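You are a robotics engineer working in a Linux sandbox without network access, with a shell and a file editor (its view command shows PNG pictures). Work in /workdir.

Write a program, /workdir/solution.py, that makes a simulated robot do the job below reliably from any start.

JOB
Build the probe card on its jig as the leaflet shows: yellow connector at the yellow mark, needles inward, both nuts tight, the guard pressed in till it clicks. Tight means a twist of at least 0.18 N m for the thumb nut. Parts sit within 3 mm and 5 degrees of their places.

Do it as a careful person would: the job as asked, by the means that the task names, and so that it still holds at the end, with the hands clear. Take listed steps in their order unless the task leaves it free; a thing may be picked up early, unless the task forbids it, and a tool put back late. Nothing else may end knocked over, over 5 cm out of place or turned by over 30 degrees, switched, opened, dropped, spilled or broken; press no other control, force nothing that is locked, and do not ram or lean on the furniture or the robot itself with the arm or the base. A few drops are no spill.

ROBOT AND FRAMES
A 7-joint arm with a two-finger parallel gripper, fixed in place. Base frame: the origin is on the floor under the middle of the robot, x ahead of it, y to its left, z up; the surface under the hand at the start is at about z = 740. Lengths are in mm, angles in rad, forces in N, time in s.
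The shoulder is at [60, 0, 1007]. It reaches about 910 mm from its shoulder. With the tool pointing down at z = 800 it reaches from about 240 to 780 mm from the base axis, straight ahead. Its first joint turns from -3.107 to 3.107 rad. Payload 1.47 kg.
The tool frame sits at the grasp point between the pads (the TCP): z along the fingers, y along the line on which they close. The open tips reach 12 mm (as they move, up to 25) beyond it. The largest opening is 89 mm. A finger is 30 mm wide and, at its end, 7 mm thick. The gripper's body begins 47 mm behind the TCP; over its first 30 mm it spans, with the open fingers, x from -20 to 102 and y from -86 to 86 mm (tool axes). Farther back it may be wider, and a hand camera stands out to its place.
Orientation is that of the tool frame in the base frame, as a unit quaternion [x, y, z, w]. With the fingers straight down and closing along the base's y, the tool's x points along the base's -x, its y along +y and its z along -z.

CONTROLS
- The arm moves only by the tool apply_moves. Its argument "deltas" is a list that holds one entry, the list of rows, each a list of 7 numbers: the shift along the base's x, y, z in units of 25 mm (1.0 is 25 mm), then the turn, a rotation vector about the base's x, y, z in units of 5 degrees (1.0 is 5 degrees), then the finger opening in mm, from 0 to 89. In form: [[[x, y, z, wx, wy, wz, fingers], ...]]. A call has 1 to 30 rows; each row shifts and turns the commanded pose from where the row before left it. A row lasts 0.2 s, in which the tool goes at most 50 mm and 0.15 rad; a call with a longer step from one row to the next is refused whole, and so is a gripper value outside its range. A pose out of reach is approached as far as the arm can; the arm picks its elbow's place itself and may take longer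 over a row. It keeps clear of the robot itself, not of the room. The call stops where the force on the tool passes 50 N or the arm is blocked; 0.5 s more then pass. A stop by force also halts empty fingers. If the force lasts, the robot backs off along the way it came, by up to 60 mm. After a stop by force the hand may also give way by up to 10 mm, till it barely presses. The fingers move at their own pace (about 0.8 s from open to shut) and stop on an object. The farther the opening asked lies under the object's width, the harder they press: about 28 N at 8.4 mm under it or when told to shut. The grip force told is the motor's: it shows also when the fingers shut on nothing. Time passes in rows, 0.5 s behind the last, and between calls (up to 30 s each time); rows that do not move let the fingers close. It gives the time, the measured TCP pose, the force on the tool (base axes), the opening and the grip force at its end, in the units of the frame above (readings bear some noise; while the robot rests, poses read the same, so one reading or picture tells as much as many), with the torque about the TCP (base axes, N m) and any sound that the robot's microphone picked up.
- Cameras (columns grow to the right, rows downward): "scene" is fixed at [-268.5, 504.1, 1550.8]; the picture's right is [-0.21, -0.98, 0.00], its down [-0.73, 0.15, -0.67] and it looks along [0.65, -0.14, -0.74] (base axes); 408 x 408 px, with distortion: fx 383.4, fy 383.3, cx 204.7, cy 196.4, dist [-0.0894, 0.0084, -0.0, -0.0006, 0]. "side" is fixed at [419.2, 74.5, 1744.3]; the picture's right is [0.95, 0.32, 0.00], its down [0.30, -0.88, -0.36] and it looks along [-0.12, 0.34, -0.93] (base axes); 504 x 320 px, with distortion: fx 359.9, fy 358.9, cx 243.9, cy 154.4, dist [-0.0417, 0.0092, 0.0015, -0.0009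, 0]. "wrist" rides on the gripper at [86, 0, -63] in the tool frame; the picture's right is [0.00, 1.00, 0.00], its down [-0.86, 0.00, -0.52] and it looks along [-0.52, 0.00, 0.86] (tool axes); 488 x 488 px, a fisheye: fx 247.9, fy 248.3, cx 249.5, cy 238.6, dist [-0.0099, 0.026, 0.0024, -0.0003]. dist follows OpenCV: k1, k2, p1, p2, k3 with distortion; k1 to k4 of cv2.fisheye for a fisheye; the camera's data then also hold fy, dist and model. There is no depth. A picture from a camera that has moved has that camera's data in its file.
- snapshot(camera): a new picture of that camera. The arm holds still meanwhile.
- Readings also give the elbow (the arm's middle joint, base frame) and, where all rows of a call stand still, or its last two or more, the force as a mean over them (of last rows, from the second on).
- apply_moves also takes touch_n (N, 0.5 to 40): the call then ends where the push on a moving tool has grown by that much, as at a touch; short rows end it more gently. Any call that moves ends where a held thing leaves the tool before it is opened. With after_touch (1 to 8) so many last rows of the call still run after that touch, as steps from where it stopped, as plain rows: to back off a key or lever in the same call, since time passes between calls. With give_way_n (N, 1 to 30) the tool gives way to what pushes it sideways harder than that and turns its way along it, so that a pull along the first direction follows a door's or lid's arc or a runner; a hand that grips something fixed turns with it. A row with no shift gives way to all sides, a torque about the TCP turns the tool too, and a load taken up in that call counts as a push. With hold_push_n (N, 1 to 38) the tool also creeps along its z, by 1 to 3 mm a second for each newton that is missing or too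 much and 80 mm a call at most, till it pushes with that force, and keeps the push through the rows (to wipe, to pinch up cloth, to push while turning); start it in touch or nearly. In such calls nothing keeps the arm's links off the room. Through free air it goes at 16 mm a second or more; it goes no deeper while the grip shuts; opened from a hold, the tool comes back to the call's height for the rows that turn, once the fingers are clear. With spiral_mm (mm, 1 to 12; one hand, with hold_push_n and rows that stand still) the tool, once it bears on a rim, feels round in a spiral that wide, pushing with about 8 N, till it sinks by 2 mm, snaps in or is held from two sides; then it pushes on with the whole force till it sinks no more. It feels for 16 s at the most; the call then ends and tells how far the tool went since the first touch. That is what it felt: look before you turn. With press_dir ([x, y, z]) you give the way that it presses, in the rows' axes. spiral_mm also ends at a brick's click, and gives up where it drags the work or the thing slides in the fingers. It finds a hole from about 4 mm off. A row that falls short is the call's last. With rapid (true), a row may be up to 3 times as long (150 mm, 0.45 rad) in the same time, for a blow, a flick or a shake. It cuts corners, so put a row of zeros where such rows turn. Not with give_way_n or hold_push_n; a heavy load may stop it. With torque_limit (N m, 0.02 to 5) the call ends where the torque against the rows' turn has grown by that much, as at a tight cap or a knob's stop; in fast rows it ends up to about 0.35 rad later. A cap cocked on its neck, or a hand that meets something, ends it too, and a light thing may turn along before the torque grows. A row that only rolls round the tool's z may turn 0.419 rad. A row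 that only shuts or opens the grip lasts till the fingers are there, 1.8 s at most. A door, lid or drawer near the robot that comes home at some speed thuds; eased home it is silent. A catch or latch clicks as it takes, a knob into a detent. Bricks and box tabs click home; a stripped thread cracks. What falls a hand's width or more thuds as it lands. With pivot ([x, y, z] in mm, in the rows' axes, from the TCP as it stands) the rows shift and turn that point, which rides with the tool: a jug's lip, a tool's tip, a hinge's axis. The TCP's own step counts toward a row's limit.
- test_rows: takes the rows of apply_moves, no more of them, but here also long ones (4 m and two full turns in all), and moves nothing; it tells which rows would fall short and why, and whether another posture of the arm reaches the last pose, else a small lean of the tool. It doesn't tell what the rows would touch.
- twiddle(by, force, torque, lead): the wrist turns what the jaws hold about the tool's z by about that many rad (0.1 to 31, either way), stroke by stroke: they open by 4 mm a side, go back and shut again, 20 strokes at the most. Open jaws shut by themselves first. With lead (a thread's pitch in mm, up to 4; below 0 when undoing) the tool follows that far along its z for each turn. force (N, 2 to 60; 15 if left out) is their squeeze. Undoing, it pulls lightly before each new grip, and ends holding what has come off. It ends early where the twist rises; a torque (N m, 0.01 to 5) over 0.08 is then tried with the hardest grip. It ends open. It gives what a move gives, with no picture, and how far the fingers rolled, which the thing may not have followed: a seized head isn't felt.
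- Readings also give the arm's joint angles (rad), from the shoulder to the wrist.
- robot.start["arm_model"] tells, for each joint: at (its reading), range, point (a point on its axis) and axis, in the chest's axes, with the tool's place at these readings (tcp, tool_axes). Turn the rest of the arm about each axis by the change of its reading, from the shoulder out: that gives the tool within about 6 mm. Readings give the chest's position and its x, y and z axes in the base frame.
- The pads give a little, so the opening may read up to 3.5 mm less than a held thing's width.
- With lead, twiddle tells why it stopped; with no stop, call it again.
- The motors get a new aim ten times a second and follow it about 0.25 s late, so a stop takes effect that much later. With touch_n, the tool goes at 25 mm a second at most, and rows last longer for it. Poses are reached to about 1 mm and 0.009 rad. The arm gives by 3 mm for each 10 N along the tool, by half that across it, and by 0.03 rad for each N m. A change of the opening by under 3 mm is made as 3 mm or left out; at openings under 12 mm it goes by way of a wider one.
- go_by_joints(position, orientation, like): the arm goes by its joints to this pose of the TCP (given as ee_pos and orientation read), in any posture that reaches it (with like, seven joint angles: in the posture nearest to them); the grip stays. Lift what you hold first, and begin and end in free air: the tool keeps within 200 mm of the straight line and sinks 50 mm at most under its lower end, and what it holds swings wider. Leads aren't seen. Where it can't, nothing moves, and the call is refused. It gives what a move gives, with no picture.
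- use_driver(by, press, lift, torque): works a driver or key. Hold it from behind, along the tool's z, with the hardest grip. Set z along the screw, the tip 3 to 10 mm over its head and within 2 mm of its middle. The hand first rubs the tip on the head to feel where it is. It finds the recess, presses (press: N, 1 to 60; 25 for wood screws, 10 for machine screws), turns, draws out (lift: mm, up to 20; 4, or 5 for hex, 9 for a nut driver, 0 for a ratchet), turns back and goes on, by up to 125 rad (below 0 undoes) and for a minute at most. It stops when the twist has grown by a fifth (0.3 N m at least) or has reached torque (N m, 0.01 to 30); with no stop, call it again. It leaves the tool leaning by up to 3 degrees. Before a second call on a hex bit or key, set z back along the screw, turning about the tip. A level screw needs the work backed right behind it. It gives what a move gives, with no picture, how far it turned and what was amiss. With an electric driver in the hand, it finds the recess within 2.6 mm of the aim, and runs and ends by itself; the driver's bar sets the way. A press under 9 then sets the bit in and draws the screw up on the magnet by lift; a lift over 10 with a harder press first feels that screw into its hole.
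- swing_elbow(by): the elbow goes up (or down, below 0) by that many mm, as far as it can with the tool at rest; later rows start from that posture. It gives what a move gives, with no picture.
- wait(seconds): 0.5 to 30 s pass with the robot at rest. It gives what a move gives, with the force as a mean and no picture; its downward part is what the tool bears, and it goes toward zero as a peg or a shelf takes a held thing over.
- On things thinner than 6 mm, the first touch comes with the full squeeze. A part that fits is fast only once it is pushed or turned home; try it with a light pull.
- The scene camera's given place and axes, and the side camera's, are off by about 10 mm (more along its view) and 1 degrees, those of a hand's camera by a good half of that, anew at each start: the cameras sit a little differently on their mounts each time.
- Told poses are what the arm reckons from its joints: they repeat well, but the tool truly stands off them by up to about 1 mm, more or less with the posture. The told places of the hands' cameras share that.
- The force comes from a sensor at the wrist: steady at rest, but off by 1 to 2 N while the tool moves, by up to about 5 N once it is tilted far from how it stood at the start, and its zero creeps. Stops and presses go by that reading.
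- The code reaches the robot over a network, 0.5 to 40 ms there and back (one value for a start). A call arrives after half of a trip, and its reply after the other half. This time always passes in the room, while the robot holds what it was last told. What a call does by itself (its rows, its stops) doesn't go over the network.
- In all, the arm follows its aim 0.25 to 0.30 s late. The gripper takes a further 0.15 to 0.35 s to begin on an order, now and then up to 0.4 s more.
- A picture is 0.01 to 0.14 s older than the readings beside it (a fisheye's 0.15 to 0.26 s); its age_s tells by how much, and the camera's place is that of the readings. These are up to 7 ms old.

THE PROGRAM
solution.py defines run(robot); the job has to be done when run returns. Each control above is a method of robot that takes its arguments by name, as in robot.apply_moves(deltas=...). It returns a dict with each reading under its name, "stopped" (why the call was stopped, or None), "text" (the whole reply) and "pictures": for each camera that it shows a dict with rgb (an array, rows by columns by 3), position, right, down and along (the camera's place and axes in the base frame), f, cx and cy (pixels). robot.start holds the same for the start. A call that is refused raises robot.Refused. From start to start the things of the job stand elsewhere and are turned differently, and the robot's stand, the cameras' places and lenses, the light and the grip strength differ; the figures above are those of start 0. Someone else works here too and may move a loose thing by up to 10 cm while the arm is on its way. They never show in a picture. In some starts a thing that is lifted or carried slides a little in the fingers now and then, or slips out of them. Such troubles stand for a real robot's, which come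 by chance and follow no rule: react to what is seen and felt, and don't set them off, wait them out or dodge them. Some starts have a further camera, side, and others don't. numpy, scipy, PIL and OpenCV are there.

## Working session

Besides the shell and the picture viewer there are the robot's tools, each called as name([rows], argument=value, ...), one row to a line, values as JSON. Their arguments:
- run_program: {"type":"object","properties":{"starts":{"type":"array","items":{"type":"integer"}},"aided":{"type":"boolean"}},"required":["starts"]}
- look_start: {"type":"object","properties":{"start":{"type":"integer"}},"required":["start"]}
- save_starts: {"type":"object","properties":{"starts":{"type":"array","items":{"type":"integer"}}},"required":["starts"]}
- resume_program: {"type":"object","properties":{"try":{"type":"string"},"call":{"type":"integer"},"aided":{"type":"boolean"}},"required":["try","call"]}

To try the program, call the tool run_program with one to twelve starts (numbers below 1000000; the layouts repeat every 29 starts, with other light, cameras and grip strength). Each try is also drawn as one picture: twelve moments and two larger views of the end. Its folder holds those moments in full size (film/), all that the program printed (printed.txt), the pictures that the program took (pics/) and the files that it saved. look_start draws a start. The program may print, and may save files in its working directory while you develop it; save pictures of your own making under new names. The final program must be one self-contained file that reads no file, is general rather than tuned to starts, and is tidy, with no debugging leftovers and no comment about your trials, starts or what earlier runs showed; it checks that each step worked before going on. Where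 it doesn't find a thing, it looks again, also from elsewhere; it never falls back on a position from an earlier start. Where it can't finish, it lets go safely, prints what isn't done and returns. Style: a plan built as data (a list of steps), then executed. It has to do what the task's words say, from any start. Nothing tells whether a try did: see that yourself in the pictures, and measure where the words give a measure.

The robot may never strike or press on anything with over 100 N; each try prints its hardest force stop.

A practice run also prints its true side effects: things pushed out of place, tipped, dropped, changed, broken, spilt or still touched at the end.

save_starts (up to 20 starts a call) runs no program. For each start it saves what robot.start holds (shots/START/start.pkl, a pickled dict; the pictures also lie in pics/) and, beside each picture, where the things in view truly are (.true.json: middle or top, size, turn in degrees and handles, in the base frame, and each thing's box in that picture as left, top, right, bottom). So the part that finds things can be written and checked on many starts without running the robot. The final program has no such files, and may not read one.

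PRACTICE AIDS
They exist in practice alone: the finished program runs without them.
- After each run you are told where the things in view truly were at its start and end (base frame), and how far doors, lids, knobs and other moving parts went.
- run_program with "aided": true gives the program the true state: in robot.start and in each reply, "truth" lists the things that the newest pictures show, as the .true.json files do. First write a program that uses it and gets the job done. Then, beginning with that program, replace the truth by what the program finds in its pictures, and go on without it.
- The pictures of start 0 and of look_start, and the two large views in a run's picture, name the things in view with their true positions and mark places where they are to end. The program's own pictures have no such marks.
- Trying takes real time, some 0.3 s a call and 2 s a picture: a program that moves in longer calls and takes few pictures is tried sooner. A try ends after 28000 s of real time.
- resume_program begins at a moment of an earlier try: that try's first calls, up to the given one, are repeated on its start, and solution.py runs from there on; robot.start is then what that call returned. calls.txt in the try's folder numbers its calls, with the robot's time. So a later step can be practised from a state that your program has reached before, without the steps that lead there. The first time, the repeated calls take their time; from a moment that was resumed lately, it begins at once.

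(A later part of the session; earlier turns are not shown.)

```bash
cd /workdir && cat src/a_shapes.py src/b_vision.py
```

```text
"""Builds the probe card on its jig: board, eight probes, clamp ring, two thumb nuts, guard.

Each part is modelled as a few coloured solids and is located by fitting the model's edges to
pictures of the hand camera, which is first calibrated on the jig.
Lengths are in mm, angles in degrees, forces in N; a pose is a 4 x 4 matrix.
"""
from dataclasses import dataclass
from functools import cached_property

import cv2
import numpy as np
from numpy.linalg import inv, norm
from scipy.ndimage import gaussian_filter1d, maximum_filter
from scipy.spatial.transform import Rotation

TABLE = 740.0


class Setback(Exception):
    """An attempt at a step has gone wrong."""


# ---------------------------------------------------------------- poses

def pose(x=0.0, y=0.0, z=0.0, yaw=0.0, pitch=0.0, roll=0.0):
    frame = np.eye(4)
    frame[:3, :3] = Rotation.from_euler("ZYX", [yaw, pitch, roll], degrees=True).as_matrix()
    frame[:3, 3] = x, y, z
    return frame


def nudge(change):
    """The pose given by a shift and a rotation vector."""
    frame = np.eye(4)
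    frame[:3, :3] = cv2.Rodrigues(np.radians(change[3:6]))[0]
    frame[:3, 3] = change[:3]
    return frame


def difference(start, end):
    """The shift and the rotation vector, in base axes, that lead from one pose to another."""
    turn = Rotation.from_matrix(end[:3, :3] @ start[:3, :3].T).as_rotvec(degrees=True)
    return np.r_[end[:3, 3] - start[:3, 3], turn]


def apply(frame, points):
    return np.asarray(points, float) @ frame[:3, :3].T + frame[:3, 3]


def raised(frame, height):
    return pose(z=height) @ frame


def bearing(vector):
    return np.degrees(np.arctan2(vector[1], vector[0]))


def wrap(angle):
    return (angle + 180) % 360 - 180


def apart(first, second):
    """The distance of two poses, seen from above."""
    return norm(first[:2, 3] - second[:2, 3])


# ---------------------------------------------------------------- models of the parts

def tone(red, green, blue):
    """A colour as damped brightness, redness and yellowness, so that shading matters little."""
    return np.stack([(red + green + blue) / 6, red - green, (red + green) / 2 - blue], axis=-1)


MAT, GREY, SHADE = tone(58, 58, 64), tone(112, 111, 110), tone(66, 66, 70)
WHITE, BLACK, GREEN = tone(195, 195, 198), tone(25, 27, 28), tone(45, 95, 62)
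RED, BLUE, ORANGE = tone(175, 48, 48), tone(35, 70, 160), tone(215, 110, 55)
YELLOW, BRASS, DULL_BRASS = tone(200, 175, 60), tone(170, 140, 60), tone(62, 56, 46)
DULL_BLUE, UNKNOWN = tone(24, 42, 90), np.full(3, np.nan)


@dataclass(eq=False)
class Solid:
    """A box, or a cylinder if it has a radius, with an optional bore along its z axis."""
    colour: np.ndarray
    frame: np.ndarray
    bounds: np.ndarray
    radius: float = 0.0
    bore: float = 0.0

    def depth(self, origin, rays):
        """How far along each ray, given in the solid's frame, it is met (inf if not at all)."""
        def within(radius):
            square = rays[:, 0] ** 2 + rays[:, 1] ** 2
            middle = -(rays[:, :2] @ origin[:2]) / square
            half = middle ** 2 + (radius ** 2 - origin[:2] @ origin[:2]) / square
            half = np.sign(half) * np.sqrt(np.abs(half))
            return middle - half, middle + half

        rays = rays + 1e-9
        low, high = (self.bounds[:, 0] - origin) / rays, (self.bounds[:, 1] - origin) / rays
        enter, leave = np.minimum(low, high).max(1), np.maximum(low, high).min(1)
        if self.radius:
            near, far = within(self.radius)
            enter, leave = np.maximum(enter, near), np.minimum(leave, far)
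        if self.bore:
            near, far = within(self.bore)
            enter = np.where((near < enter) & (enter < far), far, enter)
        return np.where((0 < enter) & (enter < leave), enter, np.inf)

    def distance(self, points):
        """How far the points, given in the solid's frame, lie outside its bounds (below 0 inside)."""
        return np.maximum(self.bounds[:, 0] - points, points - self.bounds[:, 1]).max(axis=1)

    def edges(self, spacing):
        """Points along the edges, each paired with a point slightly farther along its edge."""
        (x0, x1), (y0, y1), (z0, z1) = self.bounds
        corners = [] if self.radius else [(x0, y0), (x1, y0), (x1, y1), (x0, y1)]
        lines = [((*corner, z0), (*corner, z1)) for corner in corners]
        pairs = []
        for z in (z0, z1) if z1 - z0 > 0.5 else (z1,):
            lines += [((*corners[i - 1], z), (*corners[i], z)) for i in range(len(corners))]
            for radius in filter(None, (self.radius, self.bore)):
                count = max(8, int(2 * np.pi * radius / spacing))
                angle = np.arange(count)[:, None] * 2 * np.pi / count + [0, 0.01]
                pairs.append(np.dstack([radius * np.cos(angle), radius * np.sin(angle), 0 * angle + z]))
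        for start, end in np.array(lines):
            count = int(norm(end - start) / spacing)
            share = (np.arange(count)[:, None, None] + [[1.0], [1.01]]) / (count + 1)
            pairs.append(start + share * (end - start))
        return apply(self.frame, np.concatenate(pairs))


def block(colour, x, y, z, at=pose(), bore=0.0):
    return Solid(colour, at, np.array([x, y, z], float), bore=bore)


def disc(colour, radius, z, at=pose(), bore=0.0):
    return Solid(colour, at, np.array([(-radius, radius), (-radius, radius), z], float), radius, bore)


@dataclass(eq=False)
class Kind:
    """A sort of part. Its origin lies in the middle of its underside."""
    name: str
    solids: list
    colour: np.ndarray = None   # of the patch by which it is first noticed
    patch: float = 0.0          # that patch's radius
    period: float = 360.0       # the turn after which it looks the same; 0 if it is round
    spacing: float = 2.0        # of the points along its edges

    @cached_property
    def edges(self):
        return np.concatenate([solid.edges(self.spacing) for solid in self.solids])

    @cached_property
    def radius(self):
        return norm(self.edges[:, 0, :2], axis=1).max()

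    @cached_property
    def height(self):
        return self.edges[:, 0, 2].max()


@dataclass(eq=False)
class Thing:
    kind: Kind
    pose: np.ndarray
    support: float = 0.0        # the share of its visible edges that the last fit confirmed

    @property
    def points(self):
        return apply(self.pose, self.kind.edges[:, 0])


STUDS = [pose(yaw=yaw) @ pose(x=80) for yaw in (0, 180)]
POCKETS = [pose(yaw=22.5 + 45 * k) @ pose(x=43, z=3) for k in range(8)]
RED_POCKETS, WHITE_POCKETS = POCKETS[0::2], POCKETS[1::2]

JIG = Kind("jig", [
    block(SHADE, (-99.8, 99.8), (-72.9, 86.7), (0, 13.3)),
    block(GREY, (-99.8, 99.8), (-72.9, 86.7), (13.3, 13.7)),
    block(WHITE, (-10, 10), (-10, 10), (13.7, 16)),
    block(YELLOW, (-30.2, 30.2), (82, 86.6), (13.7, 14)),
    *[disc(UNKNOWN, 3.5, (14, 52.3), at) for at in STUDS],
], WHITE, patch=10, spacing=4)

BOARD = Kind("board", [
    block(GREEN, (-92, 92), (-66, 80), (0, 3), bore=17.65),
    block(YELLOW, (-28, 28), (66, 78), (3, 19)),
    *[disc(DULL_BRASS, 7.25, (3, 20.6), at, bore=3.63) for at in STUDS],
    *[disc(BRASS, 7.25, (20.6, 21), at, bore=3.63) for at in STUDS],
    *[disc(RED, 4.45, (0, 0.1), at @ pose(x=22.7)) for at in RED_POCKETS],
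    *[disc(WHITE, 4.45, (0, 0.1), at @ pose(x=22.7)) for at in WHITE_POCKETS],
    *[block(BLACK, x, y, (0, 5), at @ pose(yaw=yaw)) for at in POCKETS for yaw in (0, 180)
      for x, y in (((-17.6, 17.6), (5.6, 7.6)), ((15.6, 17.6), (-7.6, 7.6)))],
], GREEN, patch=70, spacing=5)

RED_PROBE, WHITE_PROBE = (Kind(name, [
    block(colour, (-15, 15), (-5, 5), (0, 18)),
    disc(BRASS, 1.8, (18, 18.1), pose(x=9)),
    block(BRASS, (-21.4, 0), (-0.6, 0.6), (-0.6, 0.6), pose(x=-15, z=12.7, pitch=-20.8)),
], colour, patch=10) for name, colour in (("red probe", RED), ("white probe", WHITE)))

RING = Kind("clamp ring", [
    *[disc(colour, 52, z, bore=32) for colour, z in ((DULL_BLUE, (0, 8.4)), (BLUE, (8.4, 8.8)))],
    *[block(colour, (-30, 11), (-11, 11), z, at, bore=3.6) for at in STUDS
      for colour, z in ((DULL_BLUE, (0, 7.8)), (BLUE, (7.8, 8.2)))],
], BLUE, patch=55, period=180, spacing=3)

NUT = Kind("thumb nut", [
    disc(DULL_BRASS, 6.5, (0, 6), bore=3.1),
    disc(DULL_BRASS, 12.8, (6, 14.4), bore=3.1),
    disc(BRASS, 12.8, (14.4, 14.8), bore=3.1),
], BRASS, patch=13, period=0)

GUARD = Kind("guard", [
    disc(ORANGE, 31.5, (0, 8)),
    disc(ORANGE, 37, (8.5, 11.5)),
    disc(ORANGE, 8.2, (11.5, 26)),
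], ORANGE, patch=37, period=0, spacing=3)

LEAFLET = Kind("leaflet", [
    block(tone(150, 150, 150), (-215, 215), (0, 325), (-0.4, 0), pose(roll=55)),
], patch=150, spacing=6)


def hand(opening):
    """The gripper in the tool frame: finger tips, fingers, finger links and body."""
    gap = opening / 2
    tip = np.interp(opening, (35, 70, 89), (25, 21, 14))
    finger = (((-15.5, 15.5), (gap, gap + 7.5), (tip - 12, tip)),
              ((-15.5, 15.5), (gap, gap + 16), (tip - 32, tip - 12)),
              ((-19, 19), (gap, gap + 30), (-47, tip - 32)))
    return Kind("hand", [
        *[block(UNKNOWN, *bounds, pose(yaw=yaw)) for bounds in finger for yaw in (0, 180)],
        block(UNKNOWN, (-20, 54), (-86, 86), (-77, -47)),
    ])


CAMERA_HOUSING = block(UNKNOWN, (-45, 110), (-86, 86), (-130, -47))


# ---------------------------------------------------------------- seeing

ON_TABLE = (20, 20, 0.2, 0.1, 0.1, 10)      # how far a fit may shift and turn a thing, in its own axes
ANY_WAY = (20, 20, 10, 2, 2, 10)
ROUGHLY = (1.5, 1.5, 0.2, 0.1, 0.1, 1)
IN_PLACE = (0.7, 0.7, 0.3, 0.15, 0.15, 0.3)
CONFIRMED = 0.6                             # the support from which a thing counts as seen


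def colours_along(origin, rays, things):
    """The colour that the models show along each ray."""
    nearest, colours = np.full(len(rays), np.inf), np.tile(MAT, (len(rays), 1))
    for thing in things:
        off_line = norm(np.cross(rays, thing.pose[:3, 3] - origin), axis=1) / norm(rays, axis=1)
        close = np.flatnonzero(off_line < thing.kind.radius + abs(thing.kind.height))
        for solid in thing.kind.solids if close.size else ():
            to_solid = inv(thing.pose @ solid.frame)
            depth = solid.depth(apply(to_solid, origin), rays[close] @ to_solid[:3, :3].T)
            nearer = depth < nearest[close]
            nearest[close[nearer]], colours[close[nearer]] = depth[nearer], solid.colour
    return colours


def hidden(place, origin, things):
    """Whether the line of sight from `origin` through `place` meets one of the things."""
    return np.any(colours_along(origin, (place - origin)[None], things) != MAT)


def sample(image, pixels):
    """The image's colours at an array (rows, columns, 2) of pixel positions."""
    return cv2.remap(image, pixels.astype(np.float32), None, cv2.INTER_CUBIC)


class View:
    """One picture of the hand camera."""

    def __init__(self, picture, mount, cover=()):
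        self.picture, self.cover = picture, list(cover)
        self.told = np.eye(4)
        self.told[:3] = np.column_stack([picture[key] for key in ("right", "down", "along", "position")])
        self.pose = self.told @ mount
        self.image = tone(*np.moveaxis(picture["rgb"].astype(np.float32), 2, 0))
        self.centre = np.array([picture["cx"], picture["cy"]])

    def project(self, points, camera=None):
        local = apply(inv(self.pose if camera is None else camera), points)
        off_axis = np.hypot(local[..., 0], local[..., 1]) + 1e-9
        angle = np.arctan2(off_axis, local[..., 2])
        bent = angle * np.polyval([*self.picture["dist"][::-1], 1], angle ** 2)
        focal = self.picture["f"], self.picture["fy"]
        return local[..., :2] * (bent / off_axis)[..., None] * focal + self.centre

    def shows(self, pixels):
        inside = np.all((pixels > 3) & (pixels < np.array(self.image.shape[1::-1]) - 4), axis=-1)
        return inside & (norm(pixels - self.centre, axis=-1) < 1.05 * self.picture["f"])

    def outline(self, thing, others, every=1):
        """The thing's visible colour edges: model points, pixels, normals and steps of colour."""
        edges = thing.kind.edges[::every]
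        origin = self.pose[:3, 3]
        here, onward = np.moveaxis(apply(thing.pose, edges), 1, 0)
        rays = here - origin
        across = np.cross(rays, onward - here)
        across *= 0.1 / (norm(across, axis=1, keepdims=True) + 1e-9)
        sides = colours_along(origin, np.r_[rays + across, rays - across], [thing, *others, *self.cover])
        steps = sides[:len(rays)] - sides[len(rays):]
        pixels = self.project(here)
        normals = (self.project(onward) - pixels) @ [[0, 1], [-1, 0]]
        normals *= np.sign(np.sum(normals * (self.project(here + across) - pixels), axis=1))[:, None]
        normals /= norm(normals, axis=1, keepdims=True) + 1e-12
        keep = (norm(steps, axis=1) > 18) & self.shows(pixels)
        return edges[keep, 0], pixels[keep], normals[keep], steps[keep]

    def measure(self, thing, others, reach):
        """Looks for each edge within `reach` pixels of where the model puts it."""
        points, pixels, normals, steps = self.outline(thing, others)
        if not len(points):
            return points, pixels, normals, steps, np.zeros(0, bool)
        offsets = np.arange(-reach - 2, reach + 2.1, 0.25)
        lines = pixels[:, None] + normals[:, None] * offsets[:, None]
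        along = (normals @ [[0, 1], [-1, 0]])[:, None]
        colours = np.mean([sample(self.image, lines + k * along) for k in (-1, 0, 1)], axis=0)
        profile = np.einsum("nsc,nc->ns", colours, steps / np.sum(steps ** 2, axis=1, keepdims=True))
        slope = 4 * gaussian_filter1d(profile, 2.5, axis=1, order=1)[:, 7:-7]
        best = 1 + (slope * (1 - 0.5 * (offsets[7:-7] / reach) ** 2))[:, 1:-1].argmax(axis=1)
        for _ in range(3):
            around = np.take_along_axis(slope, best[:, None] + [-1, 0, 1], axis=1)
            best = np.clip(best + around.argmax(axis=1) - 1, 1, slope.shape[1] - 2)
        before, peak, after = np.take_along_axis(slope, best[:, None] + [-1, 0, 1], axis=1).T
        found = (peak > 0.06) & (peak >= before) & (peak >= after)
        offset = offsets[best + 7] + (before - after) / np.minimum(before - 2 * peak + after, -1e-6) / 8
        return points, pixels + normals * offset[:, None], normals, steps, found

    @cached_property
    def from_above(self):
        """The picture laid onto the table in 2.5 mm cells: the cells' places and colours."""
        x, y = np.meshgrid(*(self.pose[axis, 3] + np.arange(-500, 500, 2.5) for axis in (0, 1)))
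        places = np.dstack([x, y, np.full_like(x, TABLE)])
        pixels = self.project(places)
        return places, np.where(self.shows(pixels)[..., None], sample(self.image, pixels), MAT)

    def patches(self, kind, count):
        """The likeliest places of the kind's patch of colour."""
        places, colours = self.from_above
        weights = (1, 1, 1) if kind.colour is WHITE else (0, 1, 1)
        wanted, seen = (kind.colour - MAT) * weights, (colours - MAT) * weights
        share = seen @ wanted / (wanted @ wanted)
        alike = np.clip(share - 1.5 * norm(seen - share[..., None] * wanted, axis=2) / norm(wanted), 0, 1)
        size = kind.patch / 2.5
        alike = cv2.GaussianBlur(alike, (0, 0), 0.6 * size)
        around = [np.roll(alike, np.round(2.5 * size * np.array([np.cos(a), np.sin(a)])).astype(int), (0, 1))
                  for a in np.arange(12) * np.pi / 6]
        heat = alike - np.sort(around, axis=0)[-3]
        peaks = (heat == maximum_filter(heat, int(2 * size))) & (heat > 0.02)
        places = places[peaks][np.argsort(-heat[peaks])[:count]]
        height = min(0.7 * kind.height, 15)
        return places + (self.pose[:3, 3] - places) * height / (self.pose[2, 3] - TABLE)


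def solve(misfit, change, slack, tolerance):
    """Robust least squares over `change`, each entry of which is held near 0 by its slack."""
    stiffness = np.asarray(slack, float) ** -2
    for _ in range(5):
        error = misfit(change)
        slopes = np.array([misfit(change + step) - error for step in np.eye(len(change)) * 1e-3]) * 1e3
        weighted = slopes / (1 + (error / tolerance) ** 2)
        change = change - np.linalg.solve(weighted @ slopes.T + np.diag(stiffness),
                                          weighted @ error + stiffness * change)
    return change


def fit(view, thing, others, slack, reaches=(4, 2.5, 1.5)):
    """The thing, moved to where its edges match the picture's."""
    fitted = Thing(thing.kind, thing.pose)
    change = np.zeros(7)    # the last entry is how far bright areas bleed over their edges
    for reach in reaches:
        points, pixels, normals, steps, found = view.measure(fitted, others, reach)
        if found.sum() < 8:
            return Thing(thing.kind, thing.pose)

        def misfit(trial):
            gaps = view.project(apply(thing.pose @ nudge(trial), points)) - pixels
            return (np.sum(gaps * normals, axis=1) - trial[6] * np.sign(steps[:, 0]))[found]

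        change = solve(misfit, change, (*slack, 0.3), reach / 3)
        fitted.pose = thing.pose @ nudge(change)
    weights = np.minimum(1, norm(steps, axis=1) / 60)
    fitted.support = weights[found] @ (np.abs(misfit(change)) < 0.9) / (weights.sum() + 3)
    return fitted


def search(view, kind, base, others, slack=ON_TABLE, turns=None):
    """The best match of the kind near the pose `base`, turned about the vertical in any way."""
    step = max(kind.patch / 12, 2.0)
    shifts = np.array([(x, y, 0) for x in range(-5, 6) for y in range(-5, 6)]) * step
    blur = max(1.0, 0.7 * step * view.picture["f"] / norm(base[:3, 3] - view.pose[:3, 3]))
    image = cv2.GaussianBlur(view.image, (0, 0), blur)
    if turns is None:
        turns = np.arange(0, kind.period or 1, np.clip(np.degrees(2.5 * step / kind.radius), 4, 12))
    scores, trials = [], []
    for turn in turns:
        thing = Thing(kind, pose(*base[:3, 3], turn) @ pose(*-base[:3, 3]) @ base)
        points, _, normals, steps = view.outline(thing, (), 1 + len(kind.edges) // 500)
        if len(points) < 8:
            continue
        pixels = view.project(apply(thing.pose, points) + shifts[:, None])
        rise = sample(image, pixels + 1.5 * blur * normals) - sample(image, pixels - 1.5 * blur * normals)
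        match = np.tanh(3 * np.sum(rise * steps, axis=2) / np.sum(steps ** 2, axis=1)).mean(axis=1)
        scores.append(match.max())
        trials.append(Thing(kind, pose(*shifts[match.argmax()]) @ thing.pose))
    scores = np.array(scores)
    peaks = np.flatnonzero((scores >= np.roll(scores, 1)) & (scores >= np.roll(scores, -1)) & (scores > 0.15))
    fits = [fit(view, trials[i], others, slack, (2 + 2 * blur, 2 + blur, 2.5, 1.5))
            for i in peaks[np.argsort(-scores[peaks])[:3]]]
    return max(fits, key=lambda thing: thing.support, default=Thing(kind, base))
```

```bash
cd /workdir && cat src/c_arm.py src/z_debug.py build.py ed.py dev.py ov.py
```

```text
# ---------------------------------------------------------------- the arm

SHOULDER = np.array([60.0, 0.0, 1007.0])
FULL_STRETCH = 646.0        # of the arm, from the shoulder to the wrist
FINGER = 25.0               # how far the tips reach beyond the TCP
TRAVEL = TABLE + 95         # the TCP's height on the way


def tool(x, y, z, heading, pitch=0.0):
    """A pose with the fingers down and the camera looking along `heading`."""
    return pose(x, y, z, heading, 180 - pitch)


def azimuth(frame):
    return bearing(frame[:3, 3] - SHOULDER)


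def lean(frame):
    """The change that tilts an upright tool to the direction of this one."""
    axis = np.cross((0, 0, -1), frame[:3, 2])
    return np.r_[0, 0, 0, np.degrees(axis) / np.sinc(np.arcsin(norm(axis)) / np.pi)]


def twist(frame):
    """About the angle of the last joint that a tool pose needs."""
    return wrap(azimuth(frame) - bearing((nudge(-lean(frame)) @ frame)[:, 0]))


def twisted(place, angle, tilt=np.zeros(6)):
    """The tool pose at `place` with this twist and lean."""
    return pose(*place) @ nudge(tilt) @ tool(0, 0, 0, bearing(place - SHOULDER) - angle - 180)


def stretch(frame):
    """How far the arm has to reach for a tool pose."""
    wrist = apply(inv(frame), SHOULDER) + (0, 0, 247)
    return np.hypot(wrist[2], norm(wrist[:2]) - 76)


def at_least(frame, height):
    return raised(frame, max(0.0, height - frame[2, 3]))


class Arm:
    """Turns goals for the tool into rows, and keeps the latest readings."""

    def __init__(self, robot):
        self.robot = robot
        self.mount = np.eye(4)      # where the hand camera truly sits, relative to its told place
        self.opening = robot.start["width"]
        self.note(robot.start)

    def note(self, reply, aim=None):
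        """Takes in a reply; `aim` is the commanded pose if that is known."""
        self.reply = reply
        self.pose = pose(*reply["ee_pos"])
        self.pose[:3, :3] = Rotation.from_quat(reply["orientation"]).as_matrix()
        self.aim = self.pose if aim is None else aim
        return reply

    def route(self, goal, step):
        """The steps to `goal`, turning the way that keeps the last joint within its range."""
        ends = [np.r_[frame[:3, 3], twist(frame), lean(frame)] for frame in (self.aim, goal)]
        count = 1
        while True:
            frames = [twisted(way[:3], way[3], way[4:]) for way in np.linspace(*ends, count + 1)]
            steps = np.array([difference(*pair) for pair in zip(frames, frames[1:])])
            excess = max(norm(steps[:, :3], axis=1).max() / step, norm(steps[:, 3:], axis=1).max() / min(8, step / 3))
            if excess <= 1:
                return list(steps)
            count = int(np.ceil(count * excess))

    def move(self, *goals, step=30.0, opening=None, rest=0, **options):
        """Goes through the goals. Returns why the move stopped early, or None."""
        self.opening = self.opening if opening is None else opening
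        steps = []
        for goal in goals:
            steps += self.route(goal, step)
            self.aim = goal
        rows = [[*change[:3] / 25, *change[3:] / 5, self.opening] for change in steps + [np.zeros(6)] * rest]
        for first in range(0, len(rows), 30):
            deltas = [np.array(rows[first:first + 30], float).tolist()]
            self.note(self.robot.apply_moves(deltas=deltas, **options), self.aim)
            if self.reply["stopped"]:
                self.aim = self.pose
                return self.reply["stopped"]
        gap = difference(self.aim, self.pose)
        if options or norm(gap[:3]) > 3:
            self.aim = self.pose
        else:
            self.aim = pose(*0.4 * gap[:3]) @ self.aim @ nudge(np.r_[0, 0, 0, 0.3 * gap[3:] @ self.aim[:3, :3]])
        return "it fell short" if norm(gap[:3]) > 6 and not options else None

    def travel(self, goal, height=TRAVEL, **options):
        """Rises to `height`, crosses over and comes to rest at the goal."""
        corners = [at_least(frame, height) for frame in (self.aim, goal) if frame[2, 3] < height - 2]
        stopped = self.move(*corners, goal, rest=3, **options)
        if stopped:
            raise Setback(f"the arm was stopped on its way ({stopped})")

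    def unfold(self, goal):
        """Goes by the joints to a goal in free air, with the elbow on top."""
        joints = np.radians([azimuth(goal), 0, 0, 105, 0, 70, twist(goal)])
        orientation = Rotation.from_matrix(goal[:3, :3]).as_quat()
        self.note(self.robot.go_by_joints(position=goal[:3, 3].tolist(), orientation=orientation.tolist(),
                                          like=joints.tolist()))

    def grip(self, opening):
        """Moves the fingers and returns the width at which they stop."""
        self.move(opening=opening, rest=2)
        return self.reply["width"]

    def look(self):
        picture = self.robot.snapshot(camera="wrist")["pictures"]["wrist"]
        return View(picture, self.mount, [Thing(hand(self.reply["width"]), self.pose)])




# ======== development hooks
import pickle, time, functools
np.set_printoptions(precision=2, suppress=True, linewidth=200)
def show(T): return np.r_[T[:3,3],Rotation.from_matrix(T[:3,:3]).as_euler('ZYX',degrees=True)]
KINDS={k.name:k for k in (JIG,LEAFLET,*HOLDS)}
LOG=[]; QUIET=[0]; NPIC=[0]; NCALL=[0]
class Spy:
    def __init__(s,r): s.r=r; s.start=r.start; s.Refused=getattr(r,'Refused',Exception); s.truth=r.start.get('truth')
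    def __getattr__(s,n):
        def call(**kw):
            out=getattr(s.r,n)(**kw); NCALL[0]+=1
            if n=='snapshot': s.truth=out.get('truth'); NPIC[0]+=1; return out
            o={k:v for k,v in kw.items() if k not in('deltas','position','orientation','like')}
            extra={k:v for k,v in out.items() if k not in('stopped','text','time','ee_pos','orientation','force','ft_torque','width','finger_force','joint angles','elbow','chest position','chest axes','truth','pictures','mean force',"joints allow a turn about the tool's z of") and not k.startswith('stopped in')}
            print(f"  #{NCALL[0]} {n[:5]}{len(kw['deltas'][0]) if 'deltas' in kw else ''} {o or ''} p{out['ee_pos']} w{out['width']} F{out['force']} q3,7 {out['joint angles'][2]},{out['joint angles'][6]}",(out['stopped'] or '')[:90],extra or '')
            return out
        return call
def _wrap(name):
    f=globals()[name]
    def g(view,a,*r,**k):
        QUIET[0]+=1
        try: out=f(view,a,*r,**k)
        finally: QUIET[0]-=1
        if not QUIET[0]:
            before=a.pose if name=='fit' else r[0]
            print(f'    {name} pic{view.n} {out.kind.name} sup {out.support:.2f} at {show(out.pose)} d {show(inv(before)@out.pose)}')
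            others=r[0] if name=='fit' else r[1]
            LOG.append(dict(n=view.n,how=name,kind=out.kind.name,before=before,after=out.pose,support=out.support,cam=view.pose,tool=view.cover[0].pose,width=view.width,others=[(o.kind.name,o.pose) for o in others]))
        return out
    globals()[name]=g
_wrap('fit'); _wrap('search')
_init=View.__init__
PICS={}
def _vinit(s,picture,mount,cover=()):
    _init(s,picture,mount,cover); s.n=NCALL[0]; s.width=2*cover[0].kind.solids[0].bounds[1,0] if cover else 0; PICS[s.n]={k:v for k,v in picture.items() if k!='rgb'}; PICS[s.n]['jpg']=cv2.imencode('.png',picture['rgb'])[1]
View.__init__=_vinit
def _quiet(name,after):
    f=getattr(Job,name)
    def g(s,*a,**k):
        QUIET[0]+=1; t=time.time()
        try: out=f(s,*a,**k)
        finally: QUIET[0]-=1
        print(f'  {name} {time.time()-t:.1f}s',after(s,out)); return out
    setattr(Job,name,g)
_quiet('find_jig',lambda s,o:show(s.fixed[0].pose))
_quiet('find_leaflet',lambda s,o:(s.fixed[-1].kind.name,round(s.fixed[-1].support,2),show(inv(s.fixed[0].pose)@s.fixed[-1].pose)))
_quiet('take_stock',lambda s,o:''.join(f'\n      {t.kind.name} {t.support:.2f} {show(t.pose)[:4]}' for t in s.loose))
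_quiet('choose_grip',lambda s,o:(round(o[0],2),o[1] is not None and show(o[1]),o[2]))
_cal=Job.calibrate
def _c(s):
    o=_cal(s); print('  mount',show(s.arm.mount),'jig',show(s.fixed[0].pose)); return o
Job.calibrate=_c
STATES={}
_do=Job.do
def _d(s,step):
    print(f'== {step.title} after call {NCALL[0]} t={s.arm.reply["time"]}')
    STATES[NCALL[0]]=dict(step=PLAN.index(step),mount=s.arm.mount,aim=s.arm.aim,opening=s.arm.opening,fixed=[(t.kind.name,t.pose,t.support) for t in s.fixed],loose=[(t.kind.name,t.pose,t.support) for t in s.loose])
    return _do(s,step)
Job.do=_d
_run=run
RESUME=None
def run(robot):
    t=time.time()
    if RESUME:
        st=pickle.loads(RESUME); NCALL[0]=st['call']
        def prep(s):
            s.arm.mount=st['mount']; s.arm.aim=st['aim']; s.arm.opening=st['opening']
            s.fixed=[Thing(KINDS[n],p,u) for n,p,u in st['fixed']]; s.loose=[Thing(KINDS[n],p,u) for n,p,u in st['loose']]
        Job.prepare=prep; Job.first=st['step']
        _dd=Job.do
        Job.do=lambda s,step: None if PLAN.index(step)<st['step'] else _dd(s,step)
    try: _run(Spy(robot))
    except SystemExit: print('exit')
    finally:
        pickle.dump(dict(log=LOG,pics=PICS,states=STATES),open('dbg.pkl','wb')); print(f'END calls {NCALL[0]} pics {NPIC[0]} real {time.time()-t:.0f}s')
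# build.py [clean | RUN CALL] [extra.py]
import glob,sys,pickle
a=sys.argv[1:]; extra=[x for x in a if x.endswith('.py')]; a=[x for x in a if x not in extra]
s=''.join(open(f).read() for f in sorted(glob.glob('/workdir/src/[a-y]_*.py')))
if a!=['clean']:
    s+=''.join('\n'+open(x).read() for x in extra)+open('/workdir/src/z_debug.py').read()
    if a:
        d=pickle.load(open(glob.glob(f'/workdir/runs/{a[0]}*/dbg.pkl')[0],'rb'))['states']; st=dict(d[int(a[1])],call=int(a[1]))
        s=s.replace('RESUME=None','RESUME='+repr(pickle.dumps(st)))
open('/workdir/solution.py','w').write(s)
def sub(f,old,new):
    f='/workdir/src/'+f; s=open(f).read(); assert s.count(old)==1,(s.count(old),old); open(f,'w').write(s.replace(old,new))
def between(f,a,b,new):
    f='/workdir/src/'+f; s=open(f).read(); assert s.count(a)==1,(s.count(a),a); i=s.index(a); j=s.index(b,i+1) if b else len(s); open(f,'w').write(s[:i]+new+s[j:])
import glob,pickle,json,time,sys
exec(''.join(open(f).read() for f in sorted(glob.glob('/workdir/src/[a-y]_*.py'))))
np.set_printoptions(precision=2,suppress=True,linewidth=200)
from truth import things as true_things
def loadpic(path):
    p=json.load(open(path+'.json')); p['rgb']=cv2.imread(path+'.png')[:,:,::-1].copy(); return p
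def toolof(p):
    M=np.eye(4); s,c=0.5165,0.8563; M[:3]=np.column_stack([[0,1,0],[-c,0,-s],[-s,0,c],[86,0,-63.6]])
    T=np.eye(4); T[:3]=np.column_stack([p[k] for k in('right','down','along','position')]); return T@inv(M)
def show(T): return np.r_[T[:3,3],Rotation.from_matrix(T[:3,:3]).as_euler('ZYX',degrees=True)]
def overlay(view,things,sc=2,box=None,others=None,reach=1.5):
    im=cv2.resize(view.picture['rgb'],None,fx=sc,fy=sc,interpolation=cv2.INTER_CUBIC)
    def dot(u,col): cv2.circle(im,tuple(np.int32(((np.clip(u,-999,999)+.5)*sc-.5)*16)),12,col,-1,cv2.LINE_AA,4)
    for h in view.cover:
        for u in view.project(h.points): dot(u,(0,120,255))
    for t in things:
        pts,_,_,_,found=view.measure(t,[o for o in (things if others is None else others) if o is not t],reach)
        for u,f in zip(view.project(apply(t.pose,pts)),found): dot(u,(0,255,255) if f else (255,0,255))
    if box is not None: im=im[box[1]*sc:box[3]*sc,box[0]*sc:box[2]*sc]
    return np.ascontiguousarray(im[::-1,::-1])
def save(name,rgb): cv2.imwrite(name,np.ascontiguousarray(rgb[:,:,::-1]))
def tile(ims,cols):
    h=max(i.shape[0] for i in ims); w=max(i.shape[1] for i in ims)
    ims=[np.pad(i,((0,h-i.shape[0]),(0,w-i.shape[1]),(0,0))) for i in ims]
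    while len(ims)%cols: ims.append(ims[0]*0)
    return np.vstack([np.hstack(ims[i:i+cols]) for i in range(0,len(ims),cols)])
# ov.py RUN scale box(or -) pic...   overlays of logged fits
from dev import *
KINDS={k.name:k for k in (JIG,LEAFLET,*HOLDS)}
def loadrun(r): return pickle.load(open(glob.glob(f'/workdir/runs/{r}*/dbg.pkl')[0],'rb'))
def viewof(d,n,e=None):
    p=dict(d['pics'][n]); p['rgb']=cv2.imdecode(p['jpg'],1); es=[x for x in d['log'] if x['n']==n]
    if es: v=View(p,np.eye(4),[Thing(hand(es[0]['width']),es[0]['tool'])]); v.pose=es[0]['cam']
    else: v=View(p,list(d['states'].values())[0]['mount'],[Thing(hand(20),toolof(p))])
    return v,es
if __name__=='__main__':
    d=loadrun(sys.argv[1]); sc=int(sys.argv[2]); box=None if sys.argv[3]=='-' else list(map(int,sys.argv[3].split(','))); ims=[]
    for n in sys.argv[4:]:
        raw=n.endswith('r'); n=int(n.rstrip('r')); v,es=viewof(d,n); last={e['kind']:e for e in es}
        things=[Thing(KINDS[k],e['after']) for k,e in last.items()]; oth=[Thing(KINDS[k],p) for k,p in (es[-1]['others'] if es else []) if not any(k==t.kind.name and apart(p,t.pose)<8 for t in things)]
        cover=v.cover; v2=v
        im=cv2.resize(v.picture['rgb'],None,fx=sc,fy=sc,interpolation=cv2.INTER_CUBIC)
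        for t in ([] if raw else things):
            pts,_,_,_,found=v.measure(t,[o for o in things+oth if o is not t],1.5)
            for u,f in zip(v.project(apply(t.pose,pts)),found): cv2.circle(im,tuple(np.int32(((u+.5)*sc-.5)*16)),12 if sc<3 else 20,(0,255,255) if f else (255,0,255),-1,cv2.LINE_AA,4)
        if box: im=im[box[1]*sc:box[3]*sc,box[0]*sc:box[2]*sc]
        im=np.ascontiguousarray(im[::-1,::-1]); cv2.putText(im,str(n),(4,16),0,.6,(255,255,0),2); ims.append(im)
    save('/workdir/tmp/a.png',tile(ims,min(len(ims),max(1,1960//ims[0].shape[1]))))
```

```bash
cd /workdir && cat src/d_job.py
```

```text
# ---------------------------------------------------------------- the plan

@dataclass(eq=False)
class Hold:
    """The ways to hold a kind of part."""
    grips: list         # pairs of a cost and a tool pose in the part's frame
    width: float        # what the fingers read when they hold it
    opening: float
    slack: tuple        # how far it may sit off its expected place in the fingers


def grips(spots, lowest, pitches):
    """Grips at the spots (cost, x, y, heading) that keep the tips above `lowest`."""
    return [(cost + abs(pitch) / 10,
             tool(x, y, lowest + 15 * abs(np.sin(np.radians(pitch))), heading, pitch) @ pose(z=-FINGER))
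            for cost, x, y, heading in spots for pitch in pitches]


ALL_ROUND = [(0, 0, 0, heading) for heading in range(0, 360, 15)]
PROBE_HOLD = Hold(grips([(0, 0, 0, 0), (0, 0, 0, 180)], 7.5, (0, -6, 6, -12, 12)), 10, 22, (1.5, .3, .2, .3, .7, .3))
HOLDS = {
    BOARD: Hold(grips([(abs(skew) / 15, x, 0, side + skew) for x in (-80, 80) for side in (90, -90)
                       for skew in range(-45, 46, 15)], 5, (0, -6, -12, -18, -24, 6, 12)),
                14.5, 24, (2, 2, 1, 1, 1, 2)),
    RED_PROBE: PROBE_HOLD,
    WHITE_PROBE: PROBE_HOLD,
    RING: Hold(grips([(0, *apply(pose(yaw=half + angle), (40.8, 0, 0))[:2], half + angle + side)
                      for half in (0, 180) for angle in range(45, 136, 15) for side in (90, -90)],
                     1.5, (0, -6, -12, -18, -24, 6, 12)), 22, 36, (2, 2, 1, 1, 1, 2)),
    NUT: Hold(grips(ALL_ROUND, 5.5, (0,)), 25.5, 38, (1.5, 1.5, .2, .3, .3, .01)),
    GUARD: Hold(grips(ALL_ROUND, 14, (0,)), 16.4, 30, (1.5, 1.5, .2, .3, .3, .01)),
}


@dataclass(eq=False)
class Step:
    title: str
    kind: Kind
    base: Kind          # the part in whose frame the seat is given
    seat: np.ndarray
    entry: float        # the height over the seat at which the part meets its guides
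    push: float         # the most that is needed to slide it down them
    finish: str = "let_go"


PLAN = [
    Step("board onto the studs", BOARD, JIG, pose(z=14), entry=38.3, push=10),
    *[Step(f"red probe {n}", RED_PROBE, BOARD, at, entry=5, push=4) for n, at in enumerate(RED_POCKETS, 1)],
    *[Step(f"white probe {n}", WHITE_PROBE, BOARD, at, entry=5, push=4) for n, at in enumerate(WHITE_POCKETS, 1)],
    Step("clamp ring onto the studs", RING, BOARD, pose(z=21), entry=17.3, push=8),
    *[Step(f"thumb nut {n}", NUT, BOARD, at @ pose(z=29.2), entry=9.1, push=6, finish="tighten")
      for n, at in enumerate(STUDS, 1)],
    Step("guard into the ring", GUARD, RING, pose(z=0.5), entry=8.5, push=5, finish="press"),
]


# ---------------------------------------------------------------- doing it

class Job:
    def __init__(self, robot):
        self.robot, self.arm = robot, Arm(robot)
        self.fixed = []         # the jig, the leaflet and the parts fitted so far
        self.loose = []
        self.held = None        # the part in the fingers, posed in the tool frame

    def placed(self, kind):
        return next(thing for thing in self.fixed if thing.kind is kind)

    def besides(self, thing=None):
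        return [other for other in self.fixed + self.loose if other is not thing]

    def over_jig(self, x, y, height, angle):
        return twisted(apply(self.placed(JIG).pose, (x, y, height)), angle)

    # ------------------------------------------------------------ finding things

    def find_jig(self):
        """Looks from where the arm stands, then from places round it, till the jig shows."""
        view = View(self.robot.start["pictures"]["wrist"], self.arm.mount, [Thing(hand(89), self.arm.pose)])
        first = azimuth(self.arm.pose)
        for swing in (0, -35, 35, -70, 70, -15, 15, None):
            for place in view.patches(JIG, 14):
                jig = search(view, JIG, pose(*place[:2], TABLE), (), ANY_WAY)
                if jig.support > 0.8:
                    self.fixed.append(Thing(JIG, pose(*jig.pose[:2, 3], TABLE, bearing(jig.pose[:, 0]))))
                    return
            if swing is not None:
                self.arm.unfold(twisted(SHOULDER + apply(pose(yaw=first + swing), (480, 0, 0)), 100))
                self.arm.move(opening=20, rest=4)
                view = self.arm.look()
        raise Setback("the jig was not found")

    def calibrate(self):
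        """Finds the hand camera's true mount and the jig's exact place from views all round the jig."""
        jig, views, sightings = self.placed(JIG), [], []
        rough, marks = jig.pose, JIG.edges[::20, 0]
        self.arm.unfold(self.over_jig(0, -60, 220, 135))
        for x, y, height, angle in ((0, -60, 220, 135), (30, -10, 110, 135), (25, -10, 150, 45),
                                    (-25, -25, 110, -45), (-30, -10, 150, -135)):
            self.arm.travel(self.over_jig(x, y, height, angle), opening=20)
            views.append(self.arm.look())
            seen = search(views[-1], JIG, jig.pose, (), ANY_WAY, turns=(-3, 0, 3))
            if seen.support < CONFIRMED:
                continue
            shown = views[-1].shows(views[-1].project(apply(seen.pose, marks)))
            sightings.append((views[-1], marks[shown], views[-1].project(apply(seen.pose, marks[shown]))))

            def misfit(change):
                return np.concatenate([
                    view.project(apply(rough @ nudge(change[6:]), points), view.told @ nudge(change)) - pixels
                    for view, points, pixels in sightings]).ravel() / 2

            change = solve(misfit, np.zeros(12), (8, 8, 8, 0.7, 0.7, 0.7, 30, 30, 0.01, 0.03, 0.03, 5), 50)
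            self.arm.mount, jig.pose = nudge(change), rough @ nudge(change[6:])
        if len(sightings) < 4:
            raise Setback("the hand camera could not be calibrated on the jig")
        for view in views:
            view.pose = view.told @ self.arm.mount
        return views

    def find_leaflet(self, views):
        jig = self.placed(JIG)
        found = [search(view, LEAFLET, jig.pose @ pose(x, 190), [jig], (50, 30, 0.2, 1, 0.1, 10), range(-24, 25, 4))
                 for view in views for x in (-150, -50, 50)]
        leaflet = max(found, key=lambda thing: thing.support)
        if leaflet.support > 0.5:
            self.fixed.append(leaflet)

    def survey(self, angle=20):
        """Looks over the mat from three places and lists the loose parts."""
        views = []
        for x in (210, 0, -210):
            self.arm.travel(self.over_jig(x, -70, 180, angle), opening=20)
            views.append(self.arm.look())
        return views

    def take_stock(self, views):
        """Lists the loose parts, the large ones first; each has to show in two of the views."""
        self.loose = []
        for kind in sorted(HOLDS, key=lambda kind: -kind.patch):
            missing = sum(step.kind is kind for step in PLAN) - sum(thing.kind is kind for thing in self.fixed)
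            known, found = self.besides(), []
            for view in views:
                for place in view.patches(kind, missing + 3) if missing else ():
                    good = [thing for thing in found if thing.support > 0.75]
                    if len(good) >= missing or hidden(place, view.pose[:3, 3], known + good):
                        continue
                    thing = search(view, kind, pose(*place[:2], TABLE), known)
                    if thing.support > 0.5 and not hidden(thing.pose[:3, 3], thing.pose[:3, 3] + (0, 0, 300), known):
                        supports = [fit(other, thing, known, ROUGHLY, (2.5, 1.5)).support for other in views]
                        found.append(Thing(kind, thing.pose, np.mean(sorted(supports)[-2:])))
            chosen = []
            for thing in sorted(found, key=lambda thing: -thing.support):
                if thing.support > 0.5 and all(apart(thing.pose, other.pose) > 1.5 * kind.patch for other in chosen):
                    chosen.append(thing)
            self.loose += chosen[:missing]

    # ------------------------------------------------------------ picking up

    def strain(self, frame, opening, points):
        """The cost of a tool pose: near the arm's limits, or with the hand near other things."""
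        reach = max(stretch(frame), stretch(at_least(frame, TRAVEL)))
        if reach > FULL_STRETCH or abs(twist(frame)) > 172:
            return np.inf
        local = apply(inv(frame), points[norm(points - frame[:3, 3], axis=1) < 220])
        room = [solid.distance(apply(inv(solid.frame), local)).min(initial=99)
                for solid in (*hand(opening).solids[:-1], CAMERA_HOUSING)]
        crowding = max(0, 3 - min(room[:-1])) + max(0, 20 - room[-1]) / 5
        return max(0, reach - FULL_STRETCH + 8) / 4 + (abs(twist(frame)) / 150) ** 8 + crowding

    def choose_grip(self, thing, seat):
        """The cheapest way to take the thing to the seat: cost, grip and the turn of the seat."""
        kind, hold = thing.kind, HOLDS[thing.kind]
        points = np.concatenate([other.points for other in self.besides(thing)])
        turns = range(0, 360, int(kind.period or 30))
        options = []
        for cost, grip in hold.grips:
            cost += self.strain(thing.pose @ grip, hold.opening, points)
            if cost < np.inf:
                options += [(cost + self.strain(seat @ pose(yaw=turn) @ grip, hold.opening, points), grip, turn)
                            for turn in turns]
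        return min(options, key=lambda option: option[0], default=(np.inf, None, None))

    def seat_of(self, step):
        return self.placed(step.base).pose @ step.seat

    def pick(self, step):
        """Takes a loose part for the step after a close look at it. Returns the turn of its seat."""
        arm, hold = self.arm, HOLDS[step.kind]
        plans = [(*self.choose_grip(thing, self.seat_of(step)), thing)
                 for thing in self.loose if thing.kind is step.kind]
        if not plans:
            raise Setback(f"no {step.kind.name} is in sight")
        cost, grip, turn, thing = min(plans, key=lambda plan: plan[0] - 10 * plan[3].support)
        for _ in range(3):
            if cost == np.inf:
                raise Setback(f"the {step.kind.name} cannot be reached")
            arm.travel(at_least(thing.pose @ grip, TRAVEL - 10), opening=hold.opening)
            seen = search(arm.look(), step.kind, thing.pose, self.besides(thing))
            if seen.support < CONFIRMED:
                raise Setback(f"the {step.kind.name} is not where it was seen")
            if step.kind.period != 360:
                seen.pose = min((seen.pose @ pose(yaw=turn) for turn in range(0, 360, int(step.kind.period or 1))),
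                                key=lambda frame: norm(difference(frame, thing.pose)[3:]))
            change = difference(thing.pose, seen.pose)
            thing.pose = seen.pose
            if norm(change[:3]) < 8 and norm(change[3:]) < 12:
                break
            cost, grip, turn = self.choose_grip(thing, self.seat_of(step))
        goal = thing.pose @ grip
        arm.move(raised(goal, step.kind.height + 4))
        if arm.move(goal, step=5, touch_n=5):
            raise Setback(f"the fingers met something over the {step.kind.name}")
        self.loose.remove(thing)
        width = arm.grip(0)
        self.held = Thing(step.kind, inv(arm.pose) @ thing.pose)
        if abs(width - hold.width) > 3.5:
            raise Setback(f"the fingers closed to {width:.0f} mm on the {step.kind.name}")
        return turn

    # ------------------------------------------------------------ putting in

    def carry(self, goal):
        """Takes the held part to the goal; a large one is turned in the open, before the jig."""
        arm = self.arm
        height = arm.pose[2, 3] + TABLE + 68 - (arm.pose @ self.held.pose)[2, 3]
        if self.held.kind.radius > 60 and abs(twist(goal) - twist(arm.aim)) > 20:
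            x = np.clip(apply(inv(self.placed(JIG).pose), arm.pose[:3, 3])[0], -80, 80)
            for angle in (twist(arm.aim), twist(goal)):
                arm.travel(self.over_jig(x, -110, height - TABLE, angle), height, step=18)
        arm.travel(goal, height, step=18)

    def sight(self, step, resting=False):
        """Measures, in one picture, the part in the fingers and what it is to sit on."""
        arm, base = self.arm, self.placed(step.base)
        view = arm.look()
        part = Thing(step.kind, arm.pose @ self.held.pose)
        seen = fit(view, base, [part, *self.besides(base)], IN_PLACE)
        seat = (seen if seen.support > 0.5 else base).pose @ step.seat
        if resting:
            part.pose = raised(part.pose, seat[2, 3] + step.entry - part.pose[2, 3])
        part = fit(view, part, self.besides(), HOLDS[step.kind].slack, (7, 4, 2.5, 1.5))
        if part.support < 0.4:
            raise Setback(f"the {step.kind.name} does not show in the fingers")
        self.held.pose = inv(arm.pose) @ part.pose
        return seat

    def insert(self, step, turn):
        """Lines the held part up over its seat and lowers it in."""
        arm = self.arm

        def home(seat):
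            return seat @ pose(yaw=turn) @ inv(self.held.pose)

        self.carry(raised(home(self.seat_of(step)), step.entry + 5))
        resting = False
        for _ in range(8):
            goal = home(self.sight(step, resting))
            error = difference(arm.pose, goal)
            if not resting and (norm(error[:2]) > 2.5 or norm(error[3:]) > 1.5):
                arm.move(raised(goal, step.entry + 5), step=6, rest=3)
                continue
            arm.move(raised(goal, step.entry + 2.5), step=6)
            arm.move(raised(goal, -2), step=2, touch_n=step.push)
            arm.move(rest=2)
            height = arm.pose[2, 3] - goal[2, 3]
            if height < 2 or step.finish != "let_go":
                return goal
            resting = abs(height - step.entry) < 2
        raise Setback(f"the {step.kind.name} does not go into its place")

    def let_go(self, step, goal):
        self.arm.grip(HOLDS[step.kind].opening)

    def tighten(self, step, goal):
        for torque in (0.26,) * 6 + (0.21,) * 3:
            reply = self.arm.note(self.robot.twiddle(by=30, force=15, torque=torque, lead=1.0))
            self.arm.opening = reply["width"]
            if "torque asked for" in (reply["stopped"] or ""):
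                return
        raise Setback("the thumb nut does not get tight")

    def press(self, step, goal):
        for i in range(14):
            self.arm.move(raised(self.arm.aim, -1.5), rest=2)
            print(self.arm.pose[2, 3] - goal[2, 3], self.arm.reply["text"].split("chest")[-1][-120:])
            if self.arm.reply["force"][2] > 32:
                break
        self.let_go(step, goal)

    def check(self, step, turn):
        """Backs off and makes sure that the part sits in its place."""
        self.held = None
        self.arm.travel(at_least(self.arm.aim, TRAVEL + (40 if step.kind.radius > 60 else 0)))
        part = Thing(step.kind, self.seat_of(step) @ pose(yaw=turn))
        seen = fit(self.arm.look(), part, self.besides(), IN_PLACE)
        error = difference(part.pose, seen.pose)
        if seen.support < 0.5 or norm(error[:3]) > 2.5:
            raise Setback(f"the {step.kind.name} is not seen in its place")
        self.fixed.append(seen)

    def do(self, step):
        turn = self.pick(step)
        goal = self.insert(step, turn)
        getattr(self, step.finish)(step, goal)
        self.check(step, turn)

    def prepare(self):
        self.find_jig()
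        views = self.calibrate()
        self.find_leaflet(views[:1] + views[-1:])
        self.take_stock(self.survey() + views)


def run(robot):
    job = Job(robot)
    job.prepare()
    for step in PLAN:
        job.do(step)
```

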